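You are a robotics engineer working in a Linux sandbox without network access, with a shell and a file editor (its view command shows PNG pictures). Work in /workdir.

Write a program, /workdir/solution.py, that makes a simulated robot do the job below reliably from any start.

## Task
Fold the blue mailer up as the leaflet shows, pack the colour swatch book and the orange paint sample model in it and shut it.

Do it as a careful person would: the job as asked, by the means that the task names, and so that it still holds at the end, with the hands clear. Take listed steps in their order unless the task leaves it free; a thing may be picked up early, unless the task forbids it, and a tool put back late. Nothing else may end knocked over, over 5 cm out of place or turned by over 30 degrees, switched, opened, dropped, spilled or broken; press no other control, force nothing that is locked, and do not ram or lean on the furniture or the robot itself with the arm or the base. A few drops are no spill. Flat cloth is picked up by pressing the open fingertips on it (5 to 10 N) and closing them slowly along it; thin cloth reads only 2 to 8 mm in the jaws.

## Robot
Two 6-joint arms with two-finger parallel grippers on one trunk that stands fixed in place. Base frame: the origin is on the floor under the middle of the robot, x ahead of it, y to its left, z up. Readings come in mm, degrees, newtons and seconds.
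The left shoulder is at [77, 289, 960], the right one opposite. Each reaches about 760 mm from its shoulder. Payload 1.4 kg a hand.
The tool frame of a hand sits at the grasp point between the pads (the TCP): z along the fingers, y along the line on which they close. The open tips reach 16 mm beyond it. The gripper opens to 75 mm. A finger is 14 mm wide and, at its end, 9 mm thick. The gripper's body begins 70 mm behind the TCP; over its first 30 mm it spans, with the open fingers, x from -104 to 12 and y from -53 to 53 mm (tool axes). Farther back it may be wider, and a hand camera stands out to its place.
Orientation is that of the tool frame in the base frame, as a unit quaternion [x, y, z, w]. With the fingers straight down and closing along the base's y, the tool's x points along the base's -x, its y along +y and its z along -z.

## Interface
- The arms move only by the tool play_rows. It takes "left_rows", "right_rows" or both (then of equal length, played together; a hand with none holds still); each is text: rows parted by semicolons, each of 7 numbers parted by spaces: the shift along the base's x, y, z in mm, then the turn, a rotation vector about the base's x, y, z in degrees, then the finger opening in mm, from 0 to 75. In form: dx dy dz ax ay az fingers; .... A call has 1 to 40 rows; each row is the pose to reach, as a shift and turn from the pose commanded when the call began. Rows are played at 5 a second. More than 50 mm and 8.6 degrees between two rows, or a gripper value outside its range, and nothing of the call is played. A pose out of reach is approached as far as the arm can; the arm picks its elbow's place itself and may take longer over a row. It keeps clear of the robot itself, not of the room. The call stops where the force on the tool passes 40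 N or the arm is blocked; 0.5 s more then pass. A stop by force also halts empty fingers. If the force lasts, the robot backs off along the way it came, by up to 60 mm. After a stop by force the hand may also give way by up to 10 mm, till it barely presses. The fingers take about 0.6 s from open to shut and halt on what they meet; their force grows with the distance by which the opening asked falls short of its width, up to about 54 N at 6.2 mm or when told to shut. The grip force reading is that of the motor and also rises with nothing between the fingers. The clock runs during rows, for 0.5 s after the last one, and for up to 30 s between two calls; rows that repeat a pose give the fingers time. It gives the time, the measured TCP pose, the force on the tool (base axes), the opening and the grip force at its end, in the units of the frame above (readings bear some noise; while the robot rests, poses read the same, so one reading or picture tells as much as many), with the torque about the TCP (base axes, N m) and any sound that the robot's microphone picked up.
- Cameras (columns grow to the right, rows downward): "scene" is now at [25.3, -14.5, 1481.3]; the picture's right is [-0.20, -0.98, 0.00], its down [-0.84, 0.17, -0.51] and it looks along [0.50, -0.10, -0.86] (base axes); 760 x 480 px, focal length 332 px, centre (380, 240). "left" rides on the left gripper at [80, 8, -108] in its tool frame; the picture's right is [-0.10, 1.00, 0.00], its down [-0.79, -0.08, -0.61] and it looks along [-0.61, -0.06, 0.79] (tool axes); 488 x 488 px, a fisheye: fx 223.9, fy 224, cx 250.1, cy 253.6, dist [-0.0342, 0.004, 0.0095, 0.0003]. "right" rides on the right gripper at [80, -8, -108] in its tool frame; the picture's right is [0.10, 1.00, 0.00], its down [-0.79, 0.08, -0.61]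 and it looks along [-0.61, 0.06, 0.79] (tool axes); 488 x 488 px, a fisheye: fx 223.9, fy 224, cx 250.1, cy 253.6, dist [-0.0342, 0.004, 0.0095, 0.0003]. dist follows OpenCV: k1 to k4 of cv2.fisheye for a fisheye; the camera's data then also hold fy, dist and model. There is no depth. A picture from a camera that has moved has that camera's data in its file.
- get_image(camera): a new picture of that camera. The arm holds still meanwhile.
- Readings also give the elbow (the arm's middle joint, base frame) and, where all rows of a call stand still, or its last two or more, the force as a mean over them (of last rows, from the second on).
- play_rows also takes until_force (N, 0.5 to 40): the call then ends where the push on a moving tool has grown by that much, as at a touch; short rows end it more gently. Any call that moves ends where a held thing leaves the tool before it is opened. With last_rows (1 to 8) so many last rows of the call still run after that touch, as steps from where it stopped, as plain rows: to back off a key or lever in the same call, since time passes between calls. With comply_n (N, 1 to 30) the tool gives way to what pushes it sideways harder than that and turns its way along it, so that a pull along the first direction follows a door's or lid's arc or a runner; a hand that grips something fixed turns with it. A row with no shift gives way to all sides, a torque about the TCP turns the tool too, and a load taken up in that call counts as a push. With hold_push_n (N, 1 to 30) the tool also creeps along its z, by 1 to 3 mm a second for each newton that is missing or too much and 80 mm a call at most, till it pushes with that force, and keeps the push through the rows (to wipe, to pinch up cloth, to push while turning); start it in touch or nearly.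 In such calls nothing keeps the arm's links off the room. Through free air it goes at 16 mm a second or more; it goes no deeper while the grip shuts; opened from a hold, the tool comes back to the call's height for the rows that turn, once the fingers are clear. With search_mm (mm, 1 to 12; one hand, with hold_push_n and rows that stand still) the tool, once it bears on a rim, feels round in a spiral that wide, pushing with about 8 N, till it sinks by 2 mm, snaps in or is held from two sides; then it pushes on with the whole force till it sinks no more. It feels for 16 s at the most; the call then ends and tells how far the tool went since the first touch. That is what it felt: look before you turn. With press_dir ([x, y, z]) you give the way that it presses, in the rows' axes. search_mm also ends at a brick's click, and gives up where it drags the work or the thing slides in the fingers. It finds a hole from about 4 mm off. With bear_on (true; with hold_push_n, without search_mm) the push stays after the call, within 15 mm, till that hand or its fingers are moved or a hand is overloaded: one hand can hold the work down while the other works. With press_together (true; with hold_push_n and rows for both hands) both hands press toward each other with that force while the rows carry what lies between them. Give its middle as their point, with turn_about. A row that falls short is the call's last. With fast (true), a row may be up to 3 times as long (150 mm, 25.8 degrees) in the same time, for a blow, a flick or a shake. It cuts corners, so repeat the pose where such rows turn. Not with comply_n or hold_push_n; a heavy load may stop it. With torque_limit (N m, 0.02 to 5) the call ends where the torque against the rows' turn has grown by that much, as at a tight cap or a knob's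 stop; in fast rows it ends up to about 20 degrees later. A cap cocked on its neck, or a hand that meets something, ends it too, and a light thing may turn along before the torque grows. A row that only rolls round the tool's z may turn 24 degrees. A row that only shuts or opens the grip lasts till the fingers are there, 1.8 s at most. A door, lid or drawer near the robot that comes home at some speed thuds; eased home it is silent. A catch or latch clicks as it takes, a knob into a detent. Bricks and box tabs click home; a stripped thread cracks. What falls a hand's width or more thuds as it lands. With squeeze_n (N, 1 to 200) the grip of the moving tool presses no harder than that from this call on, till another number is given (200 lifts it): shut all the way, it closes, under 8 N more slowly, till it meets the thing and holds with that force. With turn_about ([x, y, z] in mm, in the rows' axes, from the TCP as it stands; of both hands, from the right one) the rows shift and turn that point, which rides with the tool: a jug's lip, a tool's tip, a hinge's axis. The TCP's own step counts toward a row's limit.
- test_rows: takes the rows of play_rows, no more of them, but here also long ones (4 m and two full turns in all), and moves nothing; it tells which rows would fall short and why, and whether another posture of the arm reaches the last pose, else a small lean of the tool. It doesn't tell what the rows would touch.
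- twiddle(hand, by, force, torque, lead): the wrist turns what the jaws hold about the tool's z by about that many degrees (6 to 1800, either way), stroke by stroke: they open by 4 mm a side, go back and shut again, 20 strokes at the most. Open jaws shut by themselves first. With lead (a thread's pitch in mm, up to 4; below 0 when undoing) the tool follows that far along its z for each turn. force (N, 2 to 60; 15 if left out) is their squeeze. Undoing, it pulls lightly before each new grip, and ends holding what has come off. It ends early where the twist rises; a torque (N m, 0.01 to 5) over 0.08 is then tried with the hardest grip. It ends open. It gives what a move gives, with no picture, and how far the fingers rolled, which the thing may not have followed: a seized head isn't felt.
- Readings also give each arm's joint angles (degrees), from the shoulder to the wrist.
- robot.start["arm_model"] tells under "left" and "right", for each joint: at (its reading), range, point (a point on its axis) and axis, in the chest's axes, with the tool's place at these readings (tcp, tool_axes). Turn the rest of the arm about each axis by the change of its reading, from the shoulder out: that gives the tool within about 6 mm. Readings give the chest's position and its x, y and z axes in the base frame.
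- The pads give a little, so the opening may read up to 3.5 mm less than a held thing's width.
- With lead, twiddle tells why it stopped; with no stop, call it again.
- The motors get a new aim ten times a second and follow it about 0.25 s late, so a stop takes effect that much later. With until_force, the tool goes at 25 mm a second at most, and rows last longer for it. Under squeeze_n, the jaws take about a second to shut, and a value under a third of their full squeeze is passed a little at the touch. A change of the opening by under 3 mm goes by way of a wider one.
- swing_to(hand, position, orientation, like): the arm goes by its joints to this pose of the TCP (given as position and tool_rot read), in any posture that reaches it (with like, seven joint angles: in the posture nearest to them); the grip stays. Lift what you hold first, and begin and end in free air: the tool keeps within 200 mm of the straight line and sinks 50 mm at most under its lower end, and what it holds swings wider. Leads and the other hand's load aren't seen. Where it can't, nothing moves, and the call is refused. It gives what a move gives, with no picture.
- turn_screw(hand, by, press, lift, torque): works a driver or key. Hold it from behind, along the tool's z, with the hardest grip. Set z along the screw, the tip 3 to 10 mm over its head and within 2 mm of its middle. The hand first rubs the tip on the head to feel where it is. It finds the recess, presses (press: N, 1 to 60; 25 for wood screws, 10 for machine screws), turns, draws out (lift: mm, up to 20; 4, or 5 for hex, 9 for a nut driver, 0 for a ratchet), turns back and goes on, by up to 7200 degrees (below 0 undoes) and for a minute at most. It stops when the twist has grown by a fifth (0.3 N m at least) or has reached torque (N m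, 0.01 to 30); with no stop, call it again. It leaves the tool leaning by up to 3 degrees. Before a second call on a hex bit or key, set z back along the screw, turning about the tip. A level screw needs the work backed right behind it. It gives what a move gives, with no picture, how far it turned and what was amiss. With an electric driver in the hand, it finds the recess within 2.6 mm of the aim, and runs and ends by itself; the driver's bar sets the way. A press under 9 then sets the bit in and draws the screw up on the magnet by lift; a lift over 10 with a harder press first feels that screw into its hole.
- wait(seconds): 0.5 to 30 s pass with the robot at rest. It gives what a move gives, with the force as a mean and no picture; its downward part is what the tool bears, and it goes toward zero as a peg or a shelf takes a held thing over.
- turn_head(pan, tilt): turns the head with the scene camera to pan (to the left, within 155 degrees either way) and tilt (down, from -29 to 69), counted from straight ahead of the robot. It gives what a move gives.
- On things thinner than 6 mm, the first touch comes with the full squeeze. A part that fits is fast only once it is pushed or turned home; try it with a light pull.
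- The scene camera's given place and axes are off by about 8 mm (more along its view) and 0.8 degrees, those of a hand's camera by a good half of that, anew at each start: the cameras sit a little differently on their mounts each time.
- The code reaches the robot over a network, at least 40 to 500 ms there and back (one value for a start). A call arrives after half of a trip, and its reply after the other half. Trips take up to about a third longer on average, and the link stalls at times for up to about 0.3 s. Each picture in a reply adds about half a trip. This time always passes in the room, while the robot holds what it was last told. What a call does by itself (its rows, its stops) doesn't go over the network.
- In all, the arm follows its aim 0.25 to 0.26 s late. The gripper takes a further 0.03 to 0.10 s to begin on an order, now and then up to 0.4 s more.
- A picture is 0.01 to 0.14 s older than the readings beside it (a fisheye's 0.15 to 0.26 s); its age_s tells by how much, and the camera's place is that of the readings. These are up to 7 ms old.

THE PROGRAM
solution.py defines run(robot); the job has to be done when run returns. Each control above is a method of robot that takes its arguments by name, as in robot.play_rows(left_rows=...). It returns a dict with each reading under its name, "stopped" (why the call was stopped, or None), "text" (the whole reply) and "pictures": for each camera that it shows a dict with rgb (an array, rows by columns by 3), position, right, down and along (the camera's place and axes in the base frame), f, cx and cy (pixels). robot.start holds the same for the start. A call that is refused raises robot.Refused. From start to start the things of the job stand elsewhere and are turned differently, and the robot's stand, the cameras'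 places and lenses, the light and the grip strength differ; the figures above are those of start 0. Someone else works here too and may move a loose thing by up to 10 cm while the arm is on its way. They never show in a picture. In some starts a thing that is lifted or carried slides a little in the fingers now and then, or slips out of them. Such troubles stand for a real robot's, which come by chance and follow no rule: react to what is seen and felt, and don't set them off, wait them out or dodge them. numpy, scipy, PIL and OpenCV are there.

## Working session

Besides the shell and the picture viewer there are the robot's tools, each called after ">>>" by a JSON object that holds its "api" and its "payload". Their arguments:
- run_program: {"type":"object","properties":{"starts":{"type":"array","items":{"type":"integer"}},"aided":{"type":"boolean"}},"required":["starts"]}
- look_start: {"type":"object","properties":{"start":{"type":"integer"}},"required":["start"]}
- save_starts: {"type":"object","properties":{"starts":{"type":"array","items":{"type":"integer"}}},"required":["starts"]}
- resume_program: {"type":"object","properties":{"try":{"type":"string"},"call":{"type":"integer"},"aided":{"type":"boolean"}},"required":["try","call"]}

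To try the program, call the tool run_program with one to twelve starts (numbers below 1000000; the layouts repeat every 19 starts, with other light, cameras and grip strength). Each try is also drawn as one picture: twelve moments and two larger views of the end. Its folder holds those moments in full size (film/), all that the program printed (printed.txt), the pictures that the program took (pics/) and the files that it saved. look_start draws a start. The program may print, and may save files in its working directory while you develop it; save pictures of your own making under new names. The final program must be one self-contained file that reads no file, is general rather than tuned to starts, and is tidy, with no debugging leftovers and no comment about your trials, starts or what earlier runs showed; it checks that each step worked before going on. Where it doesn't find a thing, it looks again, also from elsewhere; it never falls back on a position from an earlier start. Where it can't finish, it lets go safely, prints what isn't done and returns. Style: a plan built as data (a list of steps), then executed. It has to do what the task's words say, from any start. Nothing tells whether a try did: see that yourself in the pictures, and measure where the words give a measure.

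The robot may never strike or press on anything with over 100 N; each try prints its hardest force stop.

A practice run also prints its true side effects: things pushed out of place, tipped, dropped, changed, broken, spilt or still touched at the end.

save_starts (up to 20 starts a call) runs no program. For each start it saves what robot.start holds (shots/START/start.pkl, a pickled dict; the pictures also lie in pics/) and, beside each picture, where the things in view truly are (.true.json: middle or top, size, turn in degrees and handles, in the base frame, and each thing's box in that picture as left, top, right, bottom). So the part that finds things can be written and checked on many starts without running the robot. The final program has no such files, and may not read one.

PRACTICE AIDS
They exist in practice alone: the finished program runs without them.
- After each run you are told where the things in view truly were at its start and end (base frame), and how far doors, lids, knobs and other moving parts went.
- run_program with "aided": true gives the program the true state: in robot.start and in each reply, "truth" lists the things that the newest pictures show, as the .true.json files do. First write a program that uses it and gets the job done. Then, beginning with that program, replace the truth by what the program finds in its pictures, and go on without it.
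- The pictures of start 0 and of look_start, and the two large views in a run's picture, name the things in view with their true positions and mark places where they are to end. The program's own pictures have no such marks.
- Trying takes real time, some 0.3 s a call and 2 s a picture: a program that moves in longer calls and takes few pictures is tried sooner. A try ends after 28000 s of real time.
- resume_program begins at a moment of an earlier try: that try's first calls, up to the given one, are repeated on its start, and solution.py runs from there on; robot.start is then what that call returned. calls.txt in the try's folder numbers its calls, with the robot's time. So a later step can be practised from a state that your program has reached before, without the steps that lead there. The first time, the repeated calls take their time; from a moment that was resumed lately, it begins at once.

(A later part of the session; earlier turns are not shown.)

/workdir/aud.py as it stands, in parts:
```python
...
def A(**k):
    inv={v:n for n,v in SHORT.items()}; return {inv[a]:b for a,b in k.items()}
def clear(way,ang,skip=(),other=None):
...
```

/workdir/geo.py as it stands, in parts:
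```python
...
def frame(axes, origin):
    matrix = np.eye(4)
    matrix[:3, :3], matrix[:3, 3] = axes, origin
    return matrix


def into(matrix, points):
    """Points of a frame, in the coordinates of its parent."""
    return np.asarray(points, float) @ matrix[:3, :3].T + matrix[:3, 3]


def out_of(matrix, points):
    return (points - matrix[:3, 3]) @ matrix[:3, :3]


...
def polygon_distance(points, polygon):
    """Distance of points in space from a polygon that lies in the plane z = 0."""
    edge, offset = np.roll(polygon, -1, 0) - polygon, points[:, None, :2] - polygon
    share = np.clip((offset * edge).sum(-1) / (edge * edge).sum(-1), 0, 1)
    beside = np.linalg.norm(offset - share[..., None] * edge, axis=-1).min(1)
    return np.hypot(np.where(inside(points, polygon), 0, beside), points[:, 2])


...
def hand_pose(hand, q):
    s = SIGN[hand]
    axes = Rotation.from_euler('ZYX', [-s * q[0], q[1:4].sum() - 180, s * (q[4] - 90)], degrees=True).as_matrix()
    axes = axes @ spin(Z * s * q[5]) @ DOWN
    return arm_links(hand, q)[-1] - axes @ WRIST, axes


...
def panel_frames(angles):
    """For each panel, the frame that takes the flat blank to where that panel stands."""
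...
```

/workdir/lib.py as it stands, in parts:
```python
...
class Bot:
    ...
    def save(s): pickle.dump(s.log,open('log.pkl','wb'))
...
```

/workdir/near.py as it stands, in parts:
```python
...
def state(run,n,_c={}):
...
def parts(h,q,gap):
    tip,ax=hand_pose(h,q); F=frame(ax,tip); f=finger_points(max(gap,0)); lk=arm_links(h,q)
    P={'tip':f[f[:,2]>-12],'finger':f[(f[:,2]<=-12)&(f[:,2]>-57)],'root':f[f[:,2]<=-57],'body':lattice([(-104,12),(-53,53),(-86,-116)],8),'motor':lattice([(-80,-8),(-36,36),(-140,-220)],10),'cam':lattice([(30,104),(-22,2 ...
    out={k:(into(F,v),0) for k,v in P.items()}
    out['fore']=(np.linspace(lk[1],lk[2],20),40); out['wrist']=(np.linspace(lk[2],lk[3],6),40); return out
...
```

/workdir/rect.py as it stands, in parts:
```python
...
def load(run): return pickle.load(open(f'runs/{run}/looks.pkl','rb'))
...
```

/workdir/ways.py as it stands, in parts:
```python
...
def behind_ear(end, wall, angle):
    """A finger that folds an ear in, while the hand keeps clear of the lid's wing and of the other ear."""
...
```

```bash
cd /workdir && cat lg seq.py near.py aud.py; ./lg 035 | head -150
```

```text
#!/bin/bash
# lg N [from] : logs of the last N runs
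for r in $(ls -d /workdir/runs/* | tail -${1:-1}); do echo $r; cut -c1-190 $r/log.txt | sed 's/want \[[^]]*\]//; s/  */ /g' | tail -n +${2:-1}; done; date +%H:%M
"""seq.py RUN a b hand names...: per call pose, force, angles"""
from near import *
run,a,b,h=sys.argv[1],int(sys.argv[2]),int(sys.argv[3]),sys.argv[4]; inv={v:k for k,v in SHORT.items()}
L=pickle.load(open(f'runs/{run}/log.pkl','rb'))
for n in range(a,b+1):
    c,k,r=L[n-1]
    if 'left_position' not in r: print(n,c); continue
    pose,ang,hands=state(run,n); q,g=hands[h]; fr={k:pose@v for k,v in panel_frames(ang).items()}; res=[]
    for p,(pts,rad) in parts(h,q,g).items():
        for name,M in fr.items():
            d=polygon_distance(out_of(M,pts),PANELS[name].outline).min()-rad
            if d<float(os.environ.get('D',4)): res.append(f'{p}-{SHORT.get(name,name)}')
    o=OTHER[h]; from scipy.spatial import cKDTree
    hh=cKDTree(np.concatenate([v[0] for v in parts(o,*hands[o]).values()])).query(np.concatenate([v[0] for v in parts(h,q,g).values()]))[0].min()
    print(n,(list(k) or ' ')[0][0],f'[{ints(out_of(pose,hand_pose(h,q)[0]))}] op{g:.0f} F[{ints(pose[:3,:3].T@r[h+"_force"])}] hh{hh:.0f}',' '.join(f'{x}={ang[inv[x]]:.0f}' for x in sys.argv[5:]),*res,r.get('heard',''))
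"""near.py RUN call... : what each hand is close to, with the true state"""
import pickle,sys
from rect import *
def state(run,n,_c={}):
    if run not in _c: _c[run]=(pickle.load(open(f'runs/{run}/log.pkl','rb')),load(run))
    L,K=_c[run]; T={}
    for c,k,r in L[:n]:
        for t in r.get('truth') or []: T[t['name'].replace('blue mailer ','')]=t
        if 'left_position' in r: rd=r
    hands={}
    for h in HANDS:
        ks=[l for l in K if l['n']<=n and l['cam']==h]; off=np.zeros(6)
        if ks: b=belief(ks[-1]); b.fit(View(h,ks[-1]['pic'])); off=b.offsets(h)
        R=Rotation.from_quat(rd[h+'_tool_rot']).as_matrix(); q=solve_joints(h,rd[h+'_position']+16*R[:,2],R)[0]+off
        hands[h]=(q,rd[h+'_opening'])
    m=T['blue mailer']; return place_frame(vec(*m['centre'][:2],m['yaw']),m['centre'][2]),{k:T[v]['now'] for k,v in TRUE.items() if v in T},hands
def parts(h,q,gap):
    tip,ax=hand_pose(h,q); F=frame(ax,tip); f=finger_points(max(gap,0)); lk=arm_links(h,q)
    P={'tip':f[f[:,2]>-12],'finger':f[(f[:,2]<=-12)&(f[:,2]>-57)],'root':f[f[:,2]<=-57],'body':lattice([(-104,12),(-53,53),(-86,-116)],8),'motor':lattice([(-80,-8),(-36,36),(-140,-220)],10),'cam':lattice([(30,104),(-22,22),(-116,-150)],8)}
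    out={k:(into(F,v),0) for k,v in P.items()}
    out['fore']=(np.linspace(lk[1],lk[2],20),40); out['wrist']=(np.linspace(lk[2],lk[3],6),40); return out
if __name__=='__main__':
  for n in map(int,sys.argv[2:]):
    pose,ang,hands=state(sys.argv[1],n); fr={k:pose@v for k,v in panel_frames(ang).items()}
    print(n,' '.join(f'{SHORT[k]}={v:.0f}' for k,v in ang.items() if abs(v)>2))
    for h,(q,g) in hands.items():
        res=[]
        for p,(pts,r) in parts(h,q,g).items():
            for name,M in fr.items():
                d=polygon_distance(out_of(M,pts),PANELS[name].outline)-r
                if d.min()<float(os.environ.get('D',9)): res.append(f'{p}-{SHORT.get(name,name)} {d.min():.0f}')
        print('  ',h,out_of(pose,hand_pose(h,q)[0]),res)
"""clearance audit of poses in the mailer's frame"""
from dev import *
from scipy.spatial import cKDTree
from functools import lru_cache
@lru_cache(None)
def hull(gap):
    f=finger_points(gap)
    return {'tip':f[f[:,2]>-12],'finger':f[(f[:,2]<=-12)&(f[:,2]>-57)],'root':f[f[:,2]<=-57],'body':lattice([(-104,12),(-53,53),(-86,-116)],8),'motor':lattice([(-80,-8),(-36,36),(-116,-220)],12),'cam':lattice([(30,104),(-22,22),(-116,-150)],8)}
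def A(**k):
    inv={v:n for n,v in SHORT.items()}; return {inv[a]:b for a,b in k.items()}
def clear(way,ang,skip=(),other=None):
    F=frame(way.axes,way.tip); fr=panel_frames(ang); res={}
    H={p:into(F,v) for p,v in hull(round(way.gap)).items()}
    for p,pts in H.items():
        for name,M in fr.items():
            s=SHORT.get(name,name)
            if s not in skip and f'{p}-{s}' not in skip: res[f'{p}-{s}']=polygon_distance(out_of(M,pts),PANELS[name].outline).min()
        if p not in('tip','finger'): res[p+'-table']=pts[:,2].min()
    if other is not None:
        O=into(frame(other.axes,other.tip),np.concatenate(list(hull(round(other.gap)).values())))
        res['hands']=cKDTree(O).query(np.concatenate(list(H.values())))[0].min()
    return res
def show(tag,items,lim=14):
    worst={}
    for lab,r in items:
        for k,v in r.items():
            if v<worst.get(k,(lim+(10 if k=='hands' else 0),))[0]: worst[k]=(v,lab)
    print(tag,' '.join(f'{k}={v:.0f}@{l}' for k,(v,l) in sorted(worst.items(),key=lambda kv:kv[1][0])))
def front_holder(side,angle=88,slant=20,flip=1):
    h=OTHER[side]; return Hinge('front',-55*SIGN[h],-slant*SIGN[h],flip).grip(angle,25)
/workdir/runs/028_start37
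7 look left 0.98 [-8.9 5.8 -2.4]
11 touch [3.1 3.1] l[-55 -81 -1] F[-0 -1 6] op75 err[0 0 y0] | 
16 squeezed 13.8 l[-54 -82 -5] F[-0 -2 17] op66 err[0 -2 y0] | 
17 lift 12.9 l[-62 -73 13] F[-3 -5 16] op51 err[2 2 y0] | F=46
25 scoop 24 l[-55 -78 19] F[-2 -2 1] op40 err[-0 0 y-1] | F=21
26 pinch l[-55 -71 30] F[0 -0 1] op3 err[1 11 y-1] | F=42
30 over l[-54 -17 25] F[-2 -0 3] op3 err[8 -14 y1] z4 t4 | F=140 B=4 lfe=-7 rfe=-7
32 == front err[1 -9 y-0] z5 t2 | F=81 B=-0 lfe=-1 rfe=-1
38 look left 0.96 [11.7 8.3 -2.2]
39 pinch l[-56 -55 28] F[0 0 1] op2 err[-0 2 y0] | 
49 press l[-27 -23 -2] F[1 -2 15] op0 err[1 1 y1] z4 t4 | B=6 lid=4
59 back held r[48 -5 151] F[0 3 1] op0 err[2 -0 y0] z4 t4 | F=77 B=108
63 == back err[0 0 y0] | F=72 B=52 lid=0
67 pinch r[36 142 120] F[0 0 -0] op2 err[1 -1 y1] | 
71 back over r[35 -79 85] F[1 -0 4] op2 err[-4 -8 y1] | B=139 lid=15 rbe=-7
75 == set back err[-0 -0 y-0] | B=81 lid=5 rbe=-1
78 pinch r[55 -60 26] F[2 0 1] op2 err[1 -1 y0] | 
85 pinch l[-56 -60 27] F[-0 -1 0] op3 err[-0 2 y-0] | 
101 ear held r[60 -21 23] F[2 0 1] op0 err[-1 0 y1] | F=88 rfe=143
106 == right front ear err[0 0 y0] | B=78 rfe=85
122 ear held r[52 32 25] F[2 -1 1] op0 err[0 1 y1] | B=70 rbe=150
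127 == right back ear err[-0 0 y-0] | rfe=74 rbe=88
137 side 65 r[136 -9 87] F[0 1 -1] op0 err[1 1 y0] | F=78 rfe=80 ro=59 rt=12 ri=6
147 roll 90 r[68 -13 62] F[2 -1 2] op56 err[-0 -0 y-0] | F=89 rfe=90 rbe=98 ro=90 rt=70 ri=30
151 roll 135 r[72 -8 34] F[2 -2 2] op43 err[-0 -0 y-0] | rbe=88 ro=88 rt=67 ri=71
153 roll 160 r[81 -8 28] F[-3 2 6] op20 err[-0 -0 y-0] | rt=60 ri=104
156 roll 178 r[86 -7 24] F[1 -3 4] op9 err[-0 1 y-0] | ro=90 rt=54 ri=124
157 squeeze r[85 -7 25] F[-1 -0 1] op8 err[-0 1 y-0] | 
158 let go r[90 -13 86] F[-3 1 -1] op30 err[2 0 y-0] | rfe=85 ro=52 rt=38 ri=71
163 press 5 r[79 -5 70] F[-2 -1 8] op0 err[0 1 y0] | rbe=95 ri=77
TROUBLE right side right hand out of reach, approached as far as the arm can: r ['fold_side:318', 'go:121']
170 AFTER err[-0 0 y0] | F=78 B=68 lid=4 rfe=84 rbe=88 ro=51 rt=38 ri=70
171 == right side err[-0 0 y0] | 
FAILED Trouble('no lock') ['whole:23']
171 END err[-0 0 y0] | F=78 B=68 lid=4 rfe=84 rbe=88 ro=51 rt=38 ri=70
t 315.0
/workdir/runs/028_start61
11 touch [ 0. -0.5] l[-54 -82 -0] F[-1 -1 9] op75 err[-0 -0 y0] | 
16 squeezed 7.8 l[-55 -86 -1] F[1 -0 20] op62 err[-1 -4 y0] | 
17 lift 8.7 l[-56 -76 23] F[-0 -5 19] op54 err[-1 -4 y0] | F=45
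25 scoop 24 l[-56 -92 17] F[-1 -17 16] op40 err[0 0 y0] | F=20
26 pinch l[-58 -69 29] F[-0 -1 0] op3 err[-1 10 y-1] z2 t1 | F=42
30 over l[-56 -18 30] F[-2 -0 4] op3 err[0 2 y-0] z3 t3 | F=142 B=3 lfe=-11 rfe=-11
32 == front err[0 -1 y-0] | F=80 B=0 lfe=-1 rfe=-1
38 pinch l[-57 -54 27] F[-0 -0 0] op2 err[0 1 y0] | 
48 press l[-28 -22 3] F[0 -1 18] op0 err[0 0 y1] z6 t6 | B=7 lid=4
58 back held r[49 0 153] F[1 4 1] op0 err[5 -10 y-9] | F=63 B=103 fl=-8
62 == back err[0 0 y0] | F=67 B=52 lid=1 fl=-0
66 pinch r[38 143 118] F[2 -1 0] op2 err[-0 -0 y0] | 
70 back over r[30 -78 84] F[0 -1 3] op2 err[-8 6 y2] | B=138 lid=16 rbe=-5
74 == set back err[-0 -0 y0] | B=80 lid=5 rbe=-1
77 pinch r[56 -62 26] F[1 -0 0] op2 err[-0 1 y1] | 
84 pinch l[-54 -61 26] F[0 -1 0] op2 err[0 -0 y0] | 
100 ear held r[59 -22 21] F[3 0 0] op0 err[-0 0 y0] z2 t1 | F=89 rfe=143
105 == right front ear err[0 -0 y-0] | B=76 rfe=84
121 ear held r[54 31 23] F[2 -1 1] op0 err[-0 0 y0] | B=69 rbe=150
126 == right back ear err[-0 0 y0] | rbe=89
136 side 65 r[132 -10 89] F[1 0 -0] op0 err[-1 0 y-0] | F=77 ro=61 rt=8 ri=6
146 roll 90 r[69 -2 64] F[3 -1 1] op56 err[-0 0 y0] | F=87 rfe=90 rbe=99 ro=90 rt=73 ri=23
150 roll 135 r[71 -11 33] F[-0 1 2] op43 err[-0 0 y0] | rbe=88 ro=88 rt=68 ri=69
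153 roll 160 r[80 -10 24] F[5 -1 2] op22 err[-0 0 y0] | rt=58 ri=105
156 roll 178 r[85 -10 23] F[-3 -0 6] op10 err[-1 -1 y-0] | ro=90 ri=122
157 squeeze r[88 -9 24] F[3 -1 1] op8 err[1 -1 y-0] | 
158 let go r[87 -11 83] F[1 0 -2] op30 err[3 -1 y-0] z2 t1 | rfe=85 ro=52 rt=40 ri=70
TROUBLE right side right hand out of reach, approached as far as the arm can: r ['fold_side:316', 'ease:129']
168 AFTER err[0 0 y0] | F=74 B=69 lid=4 rfe=84 rbe=87 ro=51 rt=39 ri=70
169 == right side err[0 0 y0] | 
FAILED Trouble('no lock') ['whole:23']
169 END err[0 0 y0] | F=74 B=69 lid=4 rfe=84 rbe=87 ro=51 rt=39 ri=70
t 309.0
/workdir/runs/029_start19
7 look left 0.98 [-3.6 15. -6.2]
11 touch [2.6 2.6] l[-58 -81 1] F[-0 1 8] op75 err[0 0 y0] | 
16 squeezed 7.3 l[-58 -87 -1] F[1 -1 17] op63 err[-1 -4 y0] | 
17 lift 7.7 l[-59 -71 16] F[-1 -4 18] op56 err[-1 -4 y0] | F=41
27 squeezed 8.1 l[-60 -84 -4] F[-0 -0 19] op63 err[-1 -4 y0] | F=17
28 lift 7.0 l[-61 -68 13] F[-2 -4 19] op54 err[-1 -4 y0] | F=60
36 scoop 24 l[-55 -73 22] F[2 -1 -1] op40 err[0 0 y-0] | F=29
37 pinch l[-55 -71 27] F[-1 0 0] op3 err[2 5 y-1] z1 t1 | F=44
41 over l[-52 -14 15] F[-1 -1 5] op2 err[9 -7 y-2] z3 t3 | F=144 B=3 lfe=-18 rfe=-18
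43 == front err[-4 -5 y-1] | F=80 B=-0 lfe=-6 rfe=-6
48 look left 0.92 [10.5 1.4 -1.3]
49 pinch l[-58 -54 25] F[-0 -0 1] op2 err[1 1 y0] | lfe=-2
59 press l[-28 -23 1] F[-1 -1 16] op0 err[1 -0 y0] z5 t5 | F=78 B=8 lid=6
68 back held r[44 33 164] F[-0 4 1] op0 err[1 1 y0] z4 t4 | B=93 fl=-4
72 == back err[-0 0 y0] | F=72 B=47 lid=1 fl=-0
76 pinch r[37 152 108] F[-0 0 -0] op2 err[-0 -0 y-0] | 
80 back over r[31 -72 91] F[0 -2 8] op2 err[-3 -5 y2] | B=140 lid=4 rbe=-8
85 == set back err[-0 -0 y-0] | B=81 lid=1 rbe=-1
88 pinch l[-58 -58 28] F[0 -0 0] op3 err[0 4 y0] z1 t1 | 
105 ear held r[60 -21 22] F[2 0 1] op0 err[-0 -0 y1] z1 t1 | F=89 rfe=139
110 == right front ear err[-0 -0 y-0] | B=78 rfe=82
126 ear held r[55 31 23] F[2 -1 1] op0 err[-0 0 y0] | B=72 rbe=147
131 == right back ear err[-0 0 y0] | rfe=78 rbe=87
141 side 65 r[136 -10 86] F[3 0 -1] op0 err[-0 -2 y-0] z1 t1 | F=78 ro=59 rt=8 ri=7
151 roll 90 r[69 -7 65] F[5 -5 2] op56 err[-0 0 y-0] | F=89 rfe=89 rbe=96 ro=89 rt=69 ri=28
155 roll 135 r[71 -8 35] F[-0 0 3] op42 err[-0 0 y-0] | rbe=91 rt=62 ri=74
158 roll 160 r[79 -8 31] F[1 -1 9] op23 err[-0 -0 y-0] | rt=48 ri=110
160 roll 178 r[84 -9 29] F[-0 -1 13] op10 err[-1 -1 y-0] | rt=52 ri=123
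161 squeeze r[85 -8 30] F[1 -2 3] op8 err[-1 -0 y-0] | 
162 let go r[88 -12 81] F[-0 -0 -1] op30 err[1 -1 y-0] | rfe=86 rbe=87 ro=58 rt=37 ri=71
170 press 5 r[82 -5 70] F[-0 -1 8] op0 err[-1 -0 y0] | F=83 rfe=82 ro=50 ri=78
171 press 16 r[74 -6 65] F[-0 -1 16] op0 err[-0 0 y0] | B=75 rbe=108 ro=57
174 == right side err[-0 0 y0] | rbe=87 ro=51 ri=70
FAILED Trouble('no lock') ['whole:23']
174 END err[-0 0 y0] | F=83 B=75 lfe=-3 rfe=82 rbe=87 ro=51 rt=37 ri=70
t 321.9
/workdir/runs/029_start24
11 touch [-0.3 -0.1] l[-57 -82 -0] F[0 0 10] op75 err[0 0 y-0] | 
16 squeezed 5.3 l[-58 -86 -1] F[-1 -0 20] op61 err[1 -2 y-0] | 
17 STOP stopped in row 10 (left hand): the force on the tool passed its limit at 41
17 lift 0.1 l[-58 -76 24] F[1 -11 26] op46 err[1 1 y-2] | F=17
27 squeezed 3.9 l[-56 -87 -2] F[-1 -0 22] op58 err[1 -5 y1] | 
27 lift 3.9 l[-56 -87 -2] F[-1 -0 22] op58 err[1 -5 y1] | 
37 squeezed 4.5 l[-56 -89 -2] F[-1 1 23] op57 err[0 -7 y-1] | 
37 lift 4.5 l[-56 -89 -2] F[-1 1 23] op57 err[0 -7 y-1] | 
45 scoop 17 l[-55 -92 17] F[-2 -16 17] op40 err[0 0 y0] | 
46 pinch l[-55 -75 37] F[-0 -0 0] op3 err[0 12 y-1] z3 t2 | F=39
50 over l[-56 -9 26] F[2 0 8] op3 err[-3 -5 y0] | F=146 lfe=-21 rfe=-21
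52 == front err[-4 -7 y0] | F=81 lfe=-8 rfe=-8
58 pinch l[-57 -55 25] F[-1 1 1] op2 err[0 0 y0] | F=77 lfe=-3
68 press l[-27 -15 0] F[1 -1 15] op0 err[-1 2 y2] | B=10 lid=7 lfe=-6
77 back held r[46 20 165] F[1 1 0] op0 err[-3 4 y4] | B=101
81 == back err[0 -0 y0] | B=53 lid=1
85 pinch r[36 143 116] F[1 0 1] op2 err[-1 1 y0] | 
89 back over r[38 -66 98] F[2 -2 11] op2 err[-2 -4 y2] | B=141 lid=-3 fl=-3 rbe=-10
94 == set back err[-0 0 y0] | B=82 lid=1 fl=-0 rbe=-1
97 pinch l[-57 -55 23] F[1 -0 1] op2 err[-0 1 y1] | lfe=-3
115 ear held r[58 -22 22] F[1 1 -0] op0 err[0 1 y-0] | F=89 B=79 rfe=141
120 == right front ear err[-0 -0 y-0] | rfe=83
137 ear held r[55 32 22] F[2 -1 0] op0 err[0 1 y1] | B=75 rbe=147
142 == right back ear err[-0 0 y-0] | rfe=77 rbe=87
152 side 65 r[134 -8 89] F[3 1 3] op0 err[1 -1 y-1] z2 t1 | F=79 rfe=81 ro=60 rt=8 ri=7
162 roll 90 r[70 -10 62] F[1 -1 2] op56 err[-0 0 y0] | F=88 rfe=89 rbe=96 ro=89 rt=72 ri=28
166 roll 135 r[70 -8 36] F[1 -2 2] op43 err[-0 0 y0] | rbe=92 rt=66 ri=70
168 roll 160 r[80 -7 30] F[0 -0 8] op21 err[-0 1 y0] | rt=58 ri=103
172 roll 178 r[84 -9 22] F[0 -0 3] op10 err[-1 -1 y-0] | rt=53 ri=124
173 squeeze r[86 -9 23] F[-0 -1 -0] op8 err[-0 -1 y-0] | rt=56
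174 let go r[87 -14 84] F[0 -0 -2] op30 err[3 -2 y-1] z2 t1 | rfe=84 rbe=87 ro=52 rt=38 ri=70
182 press 5 r[84 -4 69] F[-0 -0 6] op0 err[0 1 y0] | F=82 ro=49 ri=77
183 press 16 r[78 -6 64] F[-2 0 17] op0 err[0 1 y0] | rbe=100 ro=54
186 == right side err[-0 0 y0] | rbe=87 ro=51 ri=70
FAILED Trouble('no lock') ['whole:23']
186 END err[-0 0 y0] | F=82 B=76 lfe=-6 rfe=83 rbe=87 ro=51 rt=38 ri=70
t 300.1
/workdir/runs/029_start29
11 touch [-1.2 -0.6] l[-54 -83 3] F[0 -1 10] op75 err[-0 -0 y-0] | 
16 squeezed 11.2 l[-49 -87 2] F[-0 -1 22] op64 err[-0 -5 y1] | 
17 lift 0.1 l[-48 -57 12] F[-0 -4 18] op19 err[-0 -1 y1] | F=17
```

```bash
cd /workdir && cat > lg <<'E'
#!/bin/bash
# lg RUN [starts] [from-pattern] : logs of a run
R=$1; S=${2:-*}; P=${3:-.}
for s in ${S//,/ }; do for r in /workdir/runs/${R}_start$s; do echo "# $(basename $r)"; cut -c1-170 $r/log.txt | sed 's/  */ /g; s/ err\[-\?[01] -\?[01] y-\?[01]\]//; s/-0\b/0/g' | awk -v p="$P" 'f||$0~p{f=1;print}' ; done; done; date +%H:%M
E
set -f; ./lg 035 61,19,29 '== set back'
```

```text
# 035_start61
87 == set back z2 t1 | B=80 lid=1 rbe=-1
94 pinch r[56 -57 26] F[2 -1 0] op2 err[0 3 y1] z1 t1 | B=78
110 ear held l[-51 30 37] F[-2 -1 1] op0 err[4 2 y0] | F=90 B=73 lbe=134 lw=98 rfe=-6
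115 == left back ear | B=70 lbe=79 lw=56
131 ear held l[-60 -20 28] F[0 0 0] op0 | lfe=140
136 == left front ear | lfe=83
152 side up l[-89 -13 99] F[-1 0 -1] op0 | lfe=89 lbe=89 lo=89 lt=5 li=5
155 == left raise | lfe=86 lbe=79 lo=45 lt=1 li=1
163 pinch r[55 102 143] F[1 0 1] op2 | F=87 lfe=83
166 upright l[-213 -14 39] F[0 -2 0] op0 | B=89 lbe=85
179 roll 90 l[-75 -9 69] F[0 -1 1] op65 | B=85 lid=6 lfe=86 lo=71 lt=91 li=11 lw=86
188 roll 160 l[-81 -1 30] F[0 -3 12] op22 err[-1 2 y0] | lid=13 lfe=89 lbe=89 lo=89 lt=58 li=105 lw=77
189 closed l[-85 -3 26] F[-1 -5 21] op8 err[-1 3 y0] z2 t1 | B=80 lid=18 lt=63 li=117
191 stroke l[-86 -15 26] F[-1 -3 23] op9 err[-1 -3 y0] | lid=14 lt=66 li=114
194 stroke l[-86 -14 26] F[-1 -2 23] op9 | 
197 stroke l[-86 -16 26] F[0 -2 24] op8 err[-1 -2 y0] | 
201 LEFT SIDE z1 t1 | F=87 B=84 lid=9 lfe=86 lbe=85 lo=67 lt=39 li=72 lw=78 rfe=-8
204 upright l[-200 -21 61] F[1 -2 0] op0 | lfe=84 lbe=81 lo=51 lt=35 li=67 lw=26
216 roll 90 l[-76 -13 64] F[-1 0 0] op65 z1 t1 | lo=48 lt=41 li=75 lw=46
222 roll 160 l[-68 -13 25] F[-1 -4 8] op23 err[3 1 y-1] z1 t1 | B=77 lid=18 lfe=110 lbe=94 lo=25 lt=63 li=105 lw=84
223 closed l[-78 -13 19] F[-3 -3 15] op2 err[5 1 y0] z2 t1 | B=72 lid=25 lfe=91 lbe=87 lo=19 li=111 lw=80
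225 stroke l[-85 -22 24] F[-1 -2 24] op2 err[2 2 y0] z1 t1 | B=81 lid=14 lbe=91 lt=59 li=106
228 stroke l[-84 -19 22] F[-2 -2 23] op3 err[1 2 y0] z2 t1 | F=89 lid=18
231 stroke l[-85 -19 24] F[-1 -1 21] op2 z2 t1 | lid=16
235 LEFT SIDE z2 t1 | F=86 B=82 lid=13 lfe=83 lbe=79 lo=33 lt=35 li=68 lw=71 rfe=-8
FAILED Trouble('gave up left side') ['whole:28']
235 END z2 t1 | F=86 B=82 lid=13 lfe=83 lbe=79 lo=33 lt=35 li=68 lw=71 rfe=-8 col[424 123 11 y-88 t0] ora[348 117 12 y-83 t0]
t 414.2
marks front:6 back:47 set back:77 lback ear:88 lfront ear:116 lraise:137 lside:156
# 035_start19
87 == set back z2 t1 | B=77 lid=6 rbe=-1
94 pinch r[56 -58 26] F[0 1 0] op2 | B=75
98 look left 0.90 [ 7.4 2.2 13.6]
110 ear held l[-52 33 38] F[-2 -1 1] op0 err[2 1 y-1] | F=89 lbe=133 lw=100 rfe=-3
115 == left back ear | lbe=78 lw=58
131 ear held l[-58 -19 31] F[-1 0 0] op0 | lfe=135
136 == left front ear | lfe=79
152 side up l[-93 -15 97] F[-2 -1 0] op0 | B=70 lfe=89 lbe=86 lo=82 lt=4 li=3 lw=71
155 == left raise | lfe=86 lbe=78 lo=40 lt=1
163 pinch r[55 93 146] F[1 -2 0] op2 err[1 -2 y0] | F=86 fl=0 lfe=80 lw=58
166 upright l[-216 -12 31] F[1 -1 0] op0 | B=85
179 look left 0.93 [-10. -8.8 -6.2]
179 roll 90 l[-76 -20 62] F[0 -1 2] op65 | F=82 lfe=89 lbe=89 lo=89 lt=87 li=14 lw=83
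185 roll 160 l[-79 -2 33] F[1 -4 10] op22 z1 t1 | lid=11 lt=93 li=66 lw=77
186 closed l[-84 -4 28] F[2 -3 21] op8 | B=81 lid=14 lt=71 li=110
188 SOUND heard: click
188 stroke l[-83 -14 25] F[0 1 19] op9 | lt=80 li=100
192 LEFT SIDE | F=84 B=82 lid=12 lfe=89 lbe=89 lo=90 lt=79 li=100 lw=76 rfe=-3
199 pinch l[-46 -26 59] F[-4 -4 17] op2 err[20 27 y-1] | F=91 lid=6 lt=86 li=94 lw=83
214 ear held r[56 29 33] F[1 -1 0] op0 err[-3 3 y1] | rbe=46 rw=16
219 == right back ear | rbe=35 rw=12
233 ear held r[54 25 31] F[2 -3 0] op0 err[-3 3 y2] | rbe=50 rw=107
238 == right back ear | rbe=38 rw=60
256 ear held r[59 -20 28] F[1 -1 1] op0 | rfe=145
261 == right front ear | rfe=86
279 side up r[89 -11 103] F[1 -1 0] op0 err[-3 5 y0] | 
282 == right raise | 
297 side up r[88 -10 104] F[1 -1 0] op0 | rt=33
300 == right raise | 
FAILED Trouble('gave up right raise') ['whole:28']
300 END | F=91 B=83 lid=4 lfe=89 lbe=90 lo=90 lt=86 li=94 lw=83 rfe=86 rbe=39 rt=33 rw=60 col[314 -31 11 y173 t0] ora[321 44 12 y178 t0]
t 535.2
marks front:6 back:46 set back:77 lback ear:88 lfront ear:116 lraise:137 lside:156 rback ear:193 rfront ear:239 rraise:262
# 035_start29
87 == set back z1 t1 | B=79 lid=1 rbe=-1
93 look right 0.80 [ 2.9 -8.2 -2.5]
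94 pinch r[55 -60 26] F[0 0 0] op2 | 
110 ear held l[-54 30 36] F[-2 0 1] op0 err[3 2 y-1] | F=89 B=76 lbe=136 lw=109
115 == left back ear | B=72 lbe=80 lw=64
131 ear held l[-58 -21 31] F[-1 0 1] op0 | lfe=142
136 == left front ear | lfe=84
152 side up l[-91 -14 98] F[-2 0 -1] op0 | lfe=90 lbe=89 lo=90 lt=4 lw=87
155 == left raise | lfe=85 lbe=80 lo=40 lt=1
163 pinch r[53 104 147] F[0 1 1] op2 | lw=64
166 upright l[-213 -13 31] F[2 -2 1] op0 | B=87 lid=5
179 roll 90 l[-76 -10 67] F[0 -1 2] op66 | F=86 lfe=88 lbe=88 lo=81 lt=89 li=10 lw=90
185 roll 160 l[-80 -2 31] F[-1 -5 14] op22 err[0 2 y0] z3 t3 | B=85 lid=14 lo=90 lt=92 li=69 lw=84
186 closed l[-86 -4 28] F[-1 -6 22] op8 err[0 3 y0] | B=81 lt=71 li=109 lw=76
188 SOUND heard: click
188 stroke l[-87 -13 27] F[-1 -3 22] op9 err[-1 3 y0] | lt=80 li=100
192 LEFT SIDE | F=87 B=83 lid=11 lfe=89 lbe=89 lo=90 lt=79 li=100 lw=78 rfe=-9
199 pinch l[-55 -52 27] F[0 0 0] op2 | lid=4 lw=85
214 ear held r[45 24 41] F[1 -4 1] op0 err[-4 1 y1] | lid=-14 rbe=53 rw=103
219 == right back ear | rbe=40 rw=48
232 ear held r[61 28 32] F[3 -1 0] op0 err[-1 2 y1] | rbe=142 rw=116
237 == right back ear | rbe=84 rw=68
253 ear held r[59 -21 30] F[1 -1 1] op0 | rfe=145
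258 == right front ear | rfe=86
274 side up r[94 -14 100] F[3 -1 -1] op0 | F=90 rfe=90 rbe=90 ro=90 rt=4 ri=3 rw=89
277 == right raise | rfe=86 ro=42 rt=1
285 pinch l[-37 79 147] F[-1 -1 0] op2 | lid=-4 rbe=84 rw=68
289 upright r[219 -13 34] F[-1 -6 1] op0 | B=89 lid=2
302 roll 90 r[61 -8 68] F[0 -1 1] op65 | B=87 lid=5 rfe=89 rbe=88 ro=82 rt=82 ri=7
308 roll 160 r[58 -7 33] F[4 -4 9] op22 err[-2 3 y0] | B=84 lid=10 rfe=116 rbe=107 ro=12 rt=148 rw=95
309 closed r[60 0 30] F[5 -3 17] op4 err[-3 3 y0] | F=87 rfe=112 rbe=84 ro=18 rt=78 ri=1
311 stroke r[83 -16 27] F[0 -1 21] op2 err[-1 2 y0] | rfe=92 rw=82
314 stroke r[84 -15 27] F[1 -2 22] op2 | 
317 stroke r[85 -15 27] F[1 -2 20] op2 | 
321 == right side | rfe=86
324 upright r[211 -4 9] F[-2 -2 2] op0 | ro=-1 rt=4 ri=-3
339 roll 90 r[74 -13 63] F[1 -1 0] op65 | ro=12 rt=26 rw=42
345 roll 160 r[80 1 43] F[5 -8 15] op23 err[-3 -12 y3] z20 t20 | lid=32
346 closed r[82 -18 3] F[-2 4 15] op2 err[1 -14 y1] | lid=9 rfe=92 rbe=91 ro=8 rw=6
348 stroke r[87 -21 11] F[-1 1 17] op3 err[1 -14 y0] | F=91 rbe=88 ro=12
351 stroke r[87 -21 20] F[0 0 20] op3 err[2 -15 y0] | 
354 stroke r[88 -23 19] F[1 -2 21] op2 err[2 -15 y0] | rt=29 ri=-1
358 == right side z1 t1 | rfe=86 rbe=84 rw=32
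FAILED Trouble('gave up right side') ['whole:28']
358 END z1 t1 | F=91 B=82 lid=10 lfe=90 lbe=90 lo=90 lt=79 li=100 lw=85 rfe=86 rbe=84 ro=12 rt=29 rw=32 col[359 12 11 y-10 t0] ora[348 -64 12 y-5 t0]
t 591.9
marks front:6 back:47 set back:77 lback ear:88 lfront ear:116 lraise:137 lside:156 rback ear:193 rfront ear:238 rraise:259 rside:278
17:45
```

```bash
cd /workdir && python3 seq.py 035_start29 95 115 left B lid lbe lw; grep -n "lw=\|rw=" runs/034_*/log.txt | head -20
```

```text
95 r [-276 -156 187] op0 F[-0 -0 1] hh250 B=79 lid=1 lbe=-1 lw=1 
96 r [-275 -155 188] op0 F[0 0 0] hh246 B=79 lid=1 lbe=-1 lw=1 
97 l [-163 82 47] op0 F[0 -2 -0] hh189 B=79 lid=1 lbe=-1 lw=1 
98 get_image
99 l [-117 81 22] op0 F[-1 3 -1] hh150 B=79 lid=1 lbe=-1 lw=1 
100 l [-121 70 31] op0 F[-1 3 -1] hh146 B=80 lid=1 lbe=6 lw=1 
101 l [-123 57 33] op0 F[-1 4 -1] hh143 B=91 lid=1 lbe=10 lw=1 finger-lbe 
102 l [-120 46 33] op0 F[-1 5 -2] hh137 B=95 lid=1 lbe=19 lw=1 tip-lbe finger-lbe 
103 l [-117 38 35] op0 F[-1 2 -1] hh130 B=95 lid=1 lbe=32 lw=1 tip-lbe finger-lbe 
104 l [-112 34 36] op0 F[-4 5 -1] hh116 B=94 lid=1 lbe=44 lw=1 tip-lbe finger-lbe 
105 l [-99 25 36] op0 F[-5 3 1] hh98 B=93 lid=1 lbe=74 lw=2 tip-lbe 
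106 l [-101 22 34] op0 F[-7 3 -2] hh87 B=93 lid=1 lbe=72 lw=10 tip-lbe finger-lbe 
107 l [-80 14 35] op0 F[-3 2 -0] hh63 B=84 lid=1 lbe=103 lw=63 tip-lbe 
108 l [-65 19 37] op0 F[-3 1 1] hh46 B=79 lid=-2 lbe=123 lw=92 tip-lbe 
109 l [-57 27 36] op0 F[-2 -1 1] hh31 B=76 lid=-2 lbe=136 lw=109 tip-lbe 
110 s [-57 27 36] op0 F[-2 -0 -0] hh31 B=76 lid=-2 lbe=136 lw=109 tip-lbe 
111 l [-70 22 38] op0 F[0 1 -0] hh52 B=74 lid=-2 lbe=119 lw=78 
112 l [-92 18 40] op0 F[1 -3 2] hh84 B=72 lid=-2 lbe=92 lw=64 
113 l [-168 31 61] op0 F[1 -1 -1] hh169 B=72 lid=-2 lbe=80 lw=64 
114 get_image
115 get_image
runs/034_start25/log.txt:34:213 ear held r[60 27 14] F[5 -1 0] op0 err[-7 3 y2] | F=88 rbe=122 rw=-5
runs/034_start25/log.txt:35:218 == right back ear err[0 0 y-0] | rbe=72 rw=-2
runs/034_start28/log.txt:37:236 ear held r[63 29 19] F[7 -1 -0] op0 err[-6 7 y4] | B=83 rbe=118 rw=12
runs/034_start28/log.txt:38:241 == right back ear err[-0 0 y0] z1 t1 | rbe=70 rw=0
runs/034_start29/log.txt:34:214 ear held r[63 26 11] F[6 -2 0] op0 err[-5 3 y2] | F=89 rbe=128 rw=-7
runs/034_start29/log.txt:35:219 == right back ear err[0 -0 y0] | rbe=75 rw=-2
runs/034_start31/log.txt:39:242 ear held r[63 27 12] F[5 -1 0] op0 err[-5 3 y2] | F=89 rbe=123 rw=-6
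runs/034_start31/log.txt:40:247 == right back ear err[0 0 y0] | rbe=72 rw=-2
runs/034_start37/log.txt:22:111 ear held l[-51 26 24] F[-2 -1 1] op0 err[4 2 y-2] | F=90 B=75 lbe=140 lw=3
runs/034_start37/log.txt:34:189 closed l[-86 -12 17] F[2 -1 11] op8 err[-1 -3 y-1] | lt=71 li=109 lw=-0
runs/034_start37/log.txt:39:217 ear held r[62 31 19] F[7 -1 1] op0 err[-7 4 y4] | rbe=123 rw=-4
runs/034_start37/log.txt:40:222 == right back ear err[-0 0 y-0] | rbe=72 rw=-1
runs/034_start37/log.txt:41:233 ear held r[61 34 23] F[7 -1 1] op0 err[-9 6 y3] | B=84 rbe=122 rw=2
runs/034_start37/log.txt:42:238 == right back ear err[-0 0 y-0] | rbe=72 rw=-1
```

```bash
cd /workdir && ls runs/035_start29 runs/035_start29/film runs/035_start29/pics | head -70; cat a3.py a4.py
```

```text
runs/035_start29:
calls.txt
film
film.png
log.pkl
log.txt
looks.pkl
marks2.pkl
pics
printed.txt
solution.py

runs/035_start29/film:
00_0s.png
01_33s.png
02_69s.png
03_111s.png
04_157s.png
05_220s.png
06_249s.png
07_331s.png
08_425s.png
09_482s.png
10_565s.png
11_596s.png

runs/035_start29/pics:
000_left.json
000_left.png
000_right.json
000_right.png
000_scene.json
000_scene.png
002_scene.json
002_scene.png
005_right.json
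005_right.png
010_left.json
010_left.png
026_left.json
026_left.png
028_left.json
028_left.png
041_left.json
041_left.png
044_left.json
044_left.png
058_scene.json
058_scene.png
066_left.json
066_left.png
070_right.json
070_right.png
094_right.json
094_right.png
095_scene.json
095_scene.png
100_right.json
100_right.png
109_scene.json
109_scene.png
116_right.json
116_right.png
122_left.json
122_left.png
140_left.json
140_left.png
141_scene.json
141_scene.png
145_left.json
from aud import *
BOX=dict(F=89,B=88,lfe=89,lbe=89,lo=90,lt=85,li=95,rfe=89,rbe=89,ro=90,rt=85,ri=95)
def S(**k): return A(**{**BOX,**k})
for sl in (-8,0,15,30):
    show(f'item {sl}',[(g,clear(item_grip((sl,0),vec(0,-4,6.3),0,g),S(lid=2),('tip-base','finger-base'))) for g in (36,46)],10)
for opt in tuck_needs(RIGHT)[0].options:
    o=backstop(opt); show(f'back {opt}',[(l,clear(o,S(lid=l,fl=100,lw=90,rw=90),('tip-table',))) for l in (35,63)])
from aud import *
BOX=dict(F=89,B=88,lfe=89,lbe=89,lo=90,lt=85,li=95,rfe=89,rbe=89,ro=90,rt=85,ri=95,lw=90,rw=90)
def S(**k): return A(**{**BOX,**k})
P=lattice([(320,500),(-75,240),(-120,-20)],10)
N=tuck_needs(RIGHT); base=np.minimum(N[0].rooms(P).max(0),N[1].rooms(P).max(0))
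def fl(l,a,ax,r=40,ac=3): return touching(panel_frames({'back':89,'lid':l,'flap':a}),'flap',(-ac,212+r),ax)
def rng(r): Q=P[r>10]; return (round(r.max()),len(Q),P[r.argmax()],Q.min(0) if len(Q) else 0,Q.max(0) if len(Q) else 0)
for ax in ((230,35,270),(245,35,240),(240,45,240),(245,25,270)):
    a=leaning(*ax); ws=[fl(l,f,a) for l,f in ((88,0),(82,76),(52,35),(48,116),(62,114))]
    r=np.minimum(base,reach_room(RIGHT,P,[w.on(RIGHT) for w in ws]+[ws[2].but(back=30).on(RIGHT)])); print(ax,*rng(r))
    for h in HANDS:
      for ang in (0,35,60):
        n=lid_need(h,(88,ang),flat=False); n=n._replace(ways=lambda hg:[by_lid(hg,88,ang),Grip(h,hg.at({'back':88}),ang,87).entry])
        print('    ',h,ang,*rng(np.minimum(r,n.rooms(P).max(0))))
for s in HANDS:
    W=wing_needs(s,S()); w=np.minimum(W[0].rooms(P).max(0),W[1].rooms(P).max(0)); print(s,'wing',*rng(w)); print('   +62',*rng(np.minimum(w,lid_need(OTHER[s],(88,60),flat=False).rooms(P).max(0))))
```

```bash
cd /workdir && D=22 python3 seq.py 035_start29 104 112 left B lid lbe lw; python3 - <<'E'
from aud import *
for a in (0,40,60,75,90,110,135):
    w=behind_ear('back',85,a)
    print(a,w.at, w.axes.T.round(2).tolist())
    r=clear(w,A(B=85,lbe=a,F=88)); print('   ',{k:round(v) for k,v in r.items() if v<25})
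E
```

```text
104 l [-112 34 36] op0 F[-4 5 -1] hh116 B=94 lid=1 lbe=44 lw=1 tip-lbe finger-lbe finger-lw root-lw body-lw 
105 l [-99 25 36] op0 F[-5 3 1] hh98 B=93 lid=1 lbe=74 lw=2 tip-lbe finger-lbe finger-lw root-lw body-lw 
106 l [-101 22 34] op0 F[-7 3 -2] hh87 B=93 lid=1 lbe=72 lw=10 tip-lbe finger-lbe finger-lw root-lw body-lw 
107 l [-80 14 35] op0 F[-3 2 -0] hh63 B=84 lid=1 lbe=103 lw=63 tip-lbe finger-lbe finger-lw root-lw body-lw 
108 l [-65 19 37] op0 F[-3 1 1] hh46 B=79 lid=-2 lbe=123 lw=92 tip-lbe finger-lbe finger-lw root-lw body-lfe 
109 l [-57 27 36] op0 F[-2 -1 1] hh31 B=76 lid=-2 lbe=136 lw=109 tip-lbe finger-lbe finger-lw root-lw body-F body-lfe 
110 s [-57 27 36] op0 F[-2 -0 -0] hh31 B=76 lid=-2 lbe=136 lw=109 tip-lbe finger-lbe finger-lw root-lw body-F body-lfe 
111 l [-70 22 38] op0 F[0 1 -0] hh52 B=74 lid=-2 lbe=119 lw=78 tip-lbe finger-lbe 
112 l [-92 18 40] op0 F[1 -3 2] hh84 B=72 lid=-2 lbe=92 lw=64 tip-lbe finger-lbe 
0 [-122.    66.9   31.3] [[0.13, -0.98, -0.17], [-0.62, 0.05, -0.78], [0.77, 0.21, -0.6]]
    {'tip-lbe': 3, 'finger-lbe': 1}
40 [-118.6   36.9   33.9] [[0.16, -0.96, -0.23], [-0.64, 0.08, -0.76], [0.75, 0.27, -0.6]]
    {'tip-lbe': 1, 'finger-lbe': 3}
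60 [-109.8   26.    34.9] [[0.2, -0.92, -0.35], [-0.68, 0.12, -0.72], [0.7, 0.38, -0.6]]
    {'tip-lbe': 1, 'finger-lbe': 6}
75 [-100.5   20.3   35.4] [[0.23, -0.88, -0.43], [-0.72, 0.14, -0.67], [0.65, 0.46, -0.6]]
    {'tip-lbe': 1, 'finger-lbe': 7}
90 [-89.8  17.5  35.6] [[0.24, -0.83, -0.5], [-0.77, 0.15, -0.62], [0.59, 0.53, -0.6]]
    {'tip-lbe': 1, 'finger-lbe': 8}
110 [-75.4  18.6  35.5] [[0.24, -0.78, -0.58], [-0.82, 0.16, -0.55], [0.52, 0.61, -0.6]]
    {'tip-lbe': 1, 'finger-lbe': 8}
135 [-62.   25.1  34.9] [[0.22, -0.71, -0.67], [-0.89, 0.14, -0.44], [0.41, 0.69, -0.6]]
    {'tip-B': 25, 'tip-lbe': 1, 'finger-lbe': 7, 'root-lfe': 25, 'body-F': 23, 'body-lfe': 20}
```

View /workdir/runs/035_start29/film/05_220s.png

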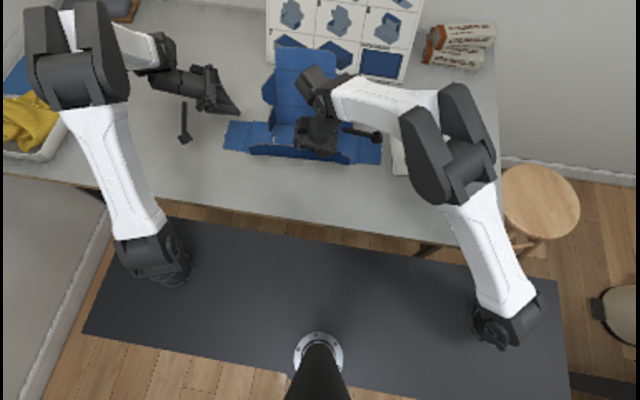

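```bash
cd /workdir && cat > w1.py <<'E'
from near import *
import sys
run,h,name=sys.argv[1],sys.argv[2],sys.argv[2]+' wing'
L=pickle.load(open(f'runs/{run}/log.pkl','rb'))
for n in map(int,sys.argv[3:]):
    pose,ang,hands=state(run,n); q,g=hands[h]; fr={k:pose@v for k,v in panel_frames(ang).items()}
    tip,ax=hand_pose(h,q); F=frame(ax,tip)
    o=PANELS[name].outline; pts=into(fr[name],np.c_[o,0*o[:,0]])
    print(n,'B %.0f w %.0f'%(ang['back'],ang[name]),{p:round(polygon_distance(out_of(fr[name],P),o).min()-r) for p,(P,r) in parts(h,q,g).items() if p in('finger','root','body','cam')}, 'wing in tool', out_of(F,pts)[2:6].round().astype(int).tolist())
E
python3 w1.py 035_start29 left 103 104 105 106 107 108 109 111; python3 w1.py 035_start61 left 105 106 107 108 109;  python3 w1.py 035_start19 left 105 106 107 108 109
```

```text
103 B 95 w 1 {'finger': 27, 'root': 28, 'body': 22, 'cam': 89} wing in tool [[-13, -37, -3], [-19, -38, -24], [-27, -46, -51], [-34, -68, -70]]
104 B 94 w 1 {'finger': 17, 'root': 19, 'body': 17, 'cam': 97} wing in tool [[-21, -30, -4], [-30, -29, -24], [-41, -36, -50], [-51, -56, -69]]
105 B 93 w 2 {'finger': 13, 'root': 13, 'body': 17, 'cam': 108} wing in tool [[-33, -19, -7], [-43, -17, -26], [-57, -22, -51], [-69, -41, -70]]
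106 B 93 w 10 {'finger': 15, 'root': 16, 'body': 17, 'cam': 111} wing in tool [[-36, -21, -5], [-45, -17, -25], [-59, -20, -50], [-73, -36, -69]]
107 B 84 w 63 {'finger': 11, 'root': 10, 'body': 16, 'cam': 105} wing in tool [[-44, -10, -6], [-46, -14, -28], [-55, -23, -54], [-74, -38, -70]]
108 B 79 w 92 {'finger': 17, 'root': 17, 'body': 23, 'cam': 111} wing in tool [[-45, -3, -8], [-47, -13, -27], [-58, -28, -50], [-81, -41, -63]]
109 B 76 w 109 {'finger': 19, 'root': 21, 'body': 28, 'cam': 115} wing in tool [[-43, 1, -10], [-47, -13, -26], [-61, -29, -46], [-85, -40, -58]]
111 B 74 w 78 {'finger': 22, 'root': 23, 'body': 28, 'cam': 118} wing in tool [[-47, -3, -5], [-52, -11, -25], [-66, -23, -47], [-90, -35, -58]]
105 B 92 w 1 {'finger': 17, 'root': 17, 'body': 16, 'cam': 112} wing in tool [[-38, -17, -8], [-48, -15, -27], [-62, -20, -52], [-74, -39, -70]]
106 B 92 w 9 {'finger': 17, 'root': 17, 'body': 16, 'cam': 112} wing in tool [[-37, -20, -8], [-47, -16, -27], [-62, -18, -52], [-76, -35, -71]]
107 B 81 w 40 {'finger': 21, 'root': 21, 'body': 24, 'cam': 116} wing in tool [[-42, -14, -2], [-49, -13, -23], [-64, -17, -47], [-85, -31, -62]]
108 B 76 w 89 {'finger': 20, 'root': 20, 'body': 24, 'cam': 115} wing in tool [[-48, 4, -10], [-52, -6, -29], [-65, -21, -50], [-89, -33, -62]]
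109 B 74 w 98 {'finger': 19, 'root': 19, 'body': 24, 'cam': 114} wing in tool [[-45, 6, -11], [-50, -5, -29], [-64, -19, -51], [-88, -30, -62]]
105 B 91 w 4 {'finger': 7, 'root': 7, 'body': 13, 'cam': 101} wing in tool [[-32, -19, -8], [-40, -17, -28], [-52, -22, -54], [-62, -41, -74]]
106 B 92 w 14 {'finger': 6, 'root': 6, 'body': 10, 'cam': 101} wing in tool [[-33, -19, -9], [-40, -16, -30], [-52, -19, -56], [-64, -36, -76]]
107 B 81 w 65 {'finger': 5, 'root': 5, 'body': 14, 'cam': 100} wing in tool [[-42, -6, -8], [-43, -10, -29], [-50, -19, -56], [-69, -34, -73]]
108 B 78 w 83 {'finger': 6, 'root': 6, 'body': 16, 'cam': 101} wing in tool [[-42, 2, -10], [-42, -7, -30], [-51, -19, -55], [-72, -32, -70]]
109 B 74 w 99 {'finger': 10, 'root': 10, 'body': 19, 'cam': 105} wing in tool [[-40, 6, -13], [-43, -5, -32], [-55, -19, -54], [-79, -30, -67]]
```

```bash
cd /workdir && python3 - <<'E'
from PIL import Image
a=Image.open('runs/035_start29/pics/122_left.png'); b=Image.open('runs/035_start29/pics/140_left.png')
m=Image.new('RGB',(976,488)); m.paste(a,(0,0)); m.paste(b,(488,0)); m.save('v/a.png')
E
```

```text
(no output)
```

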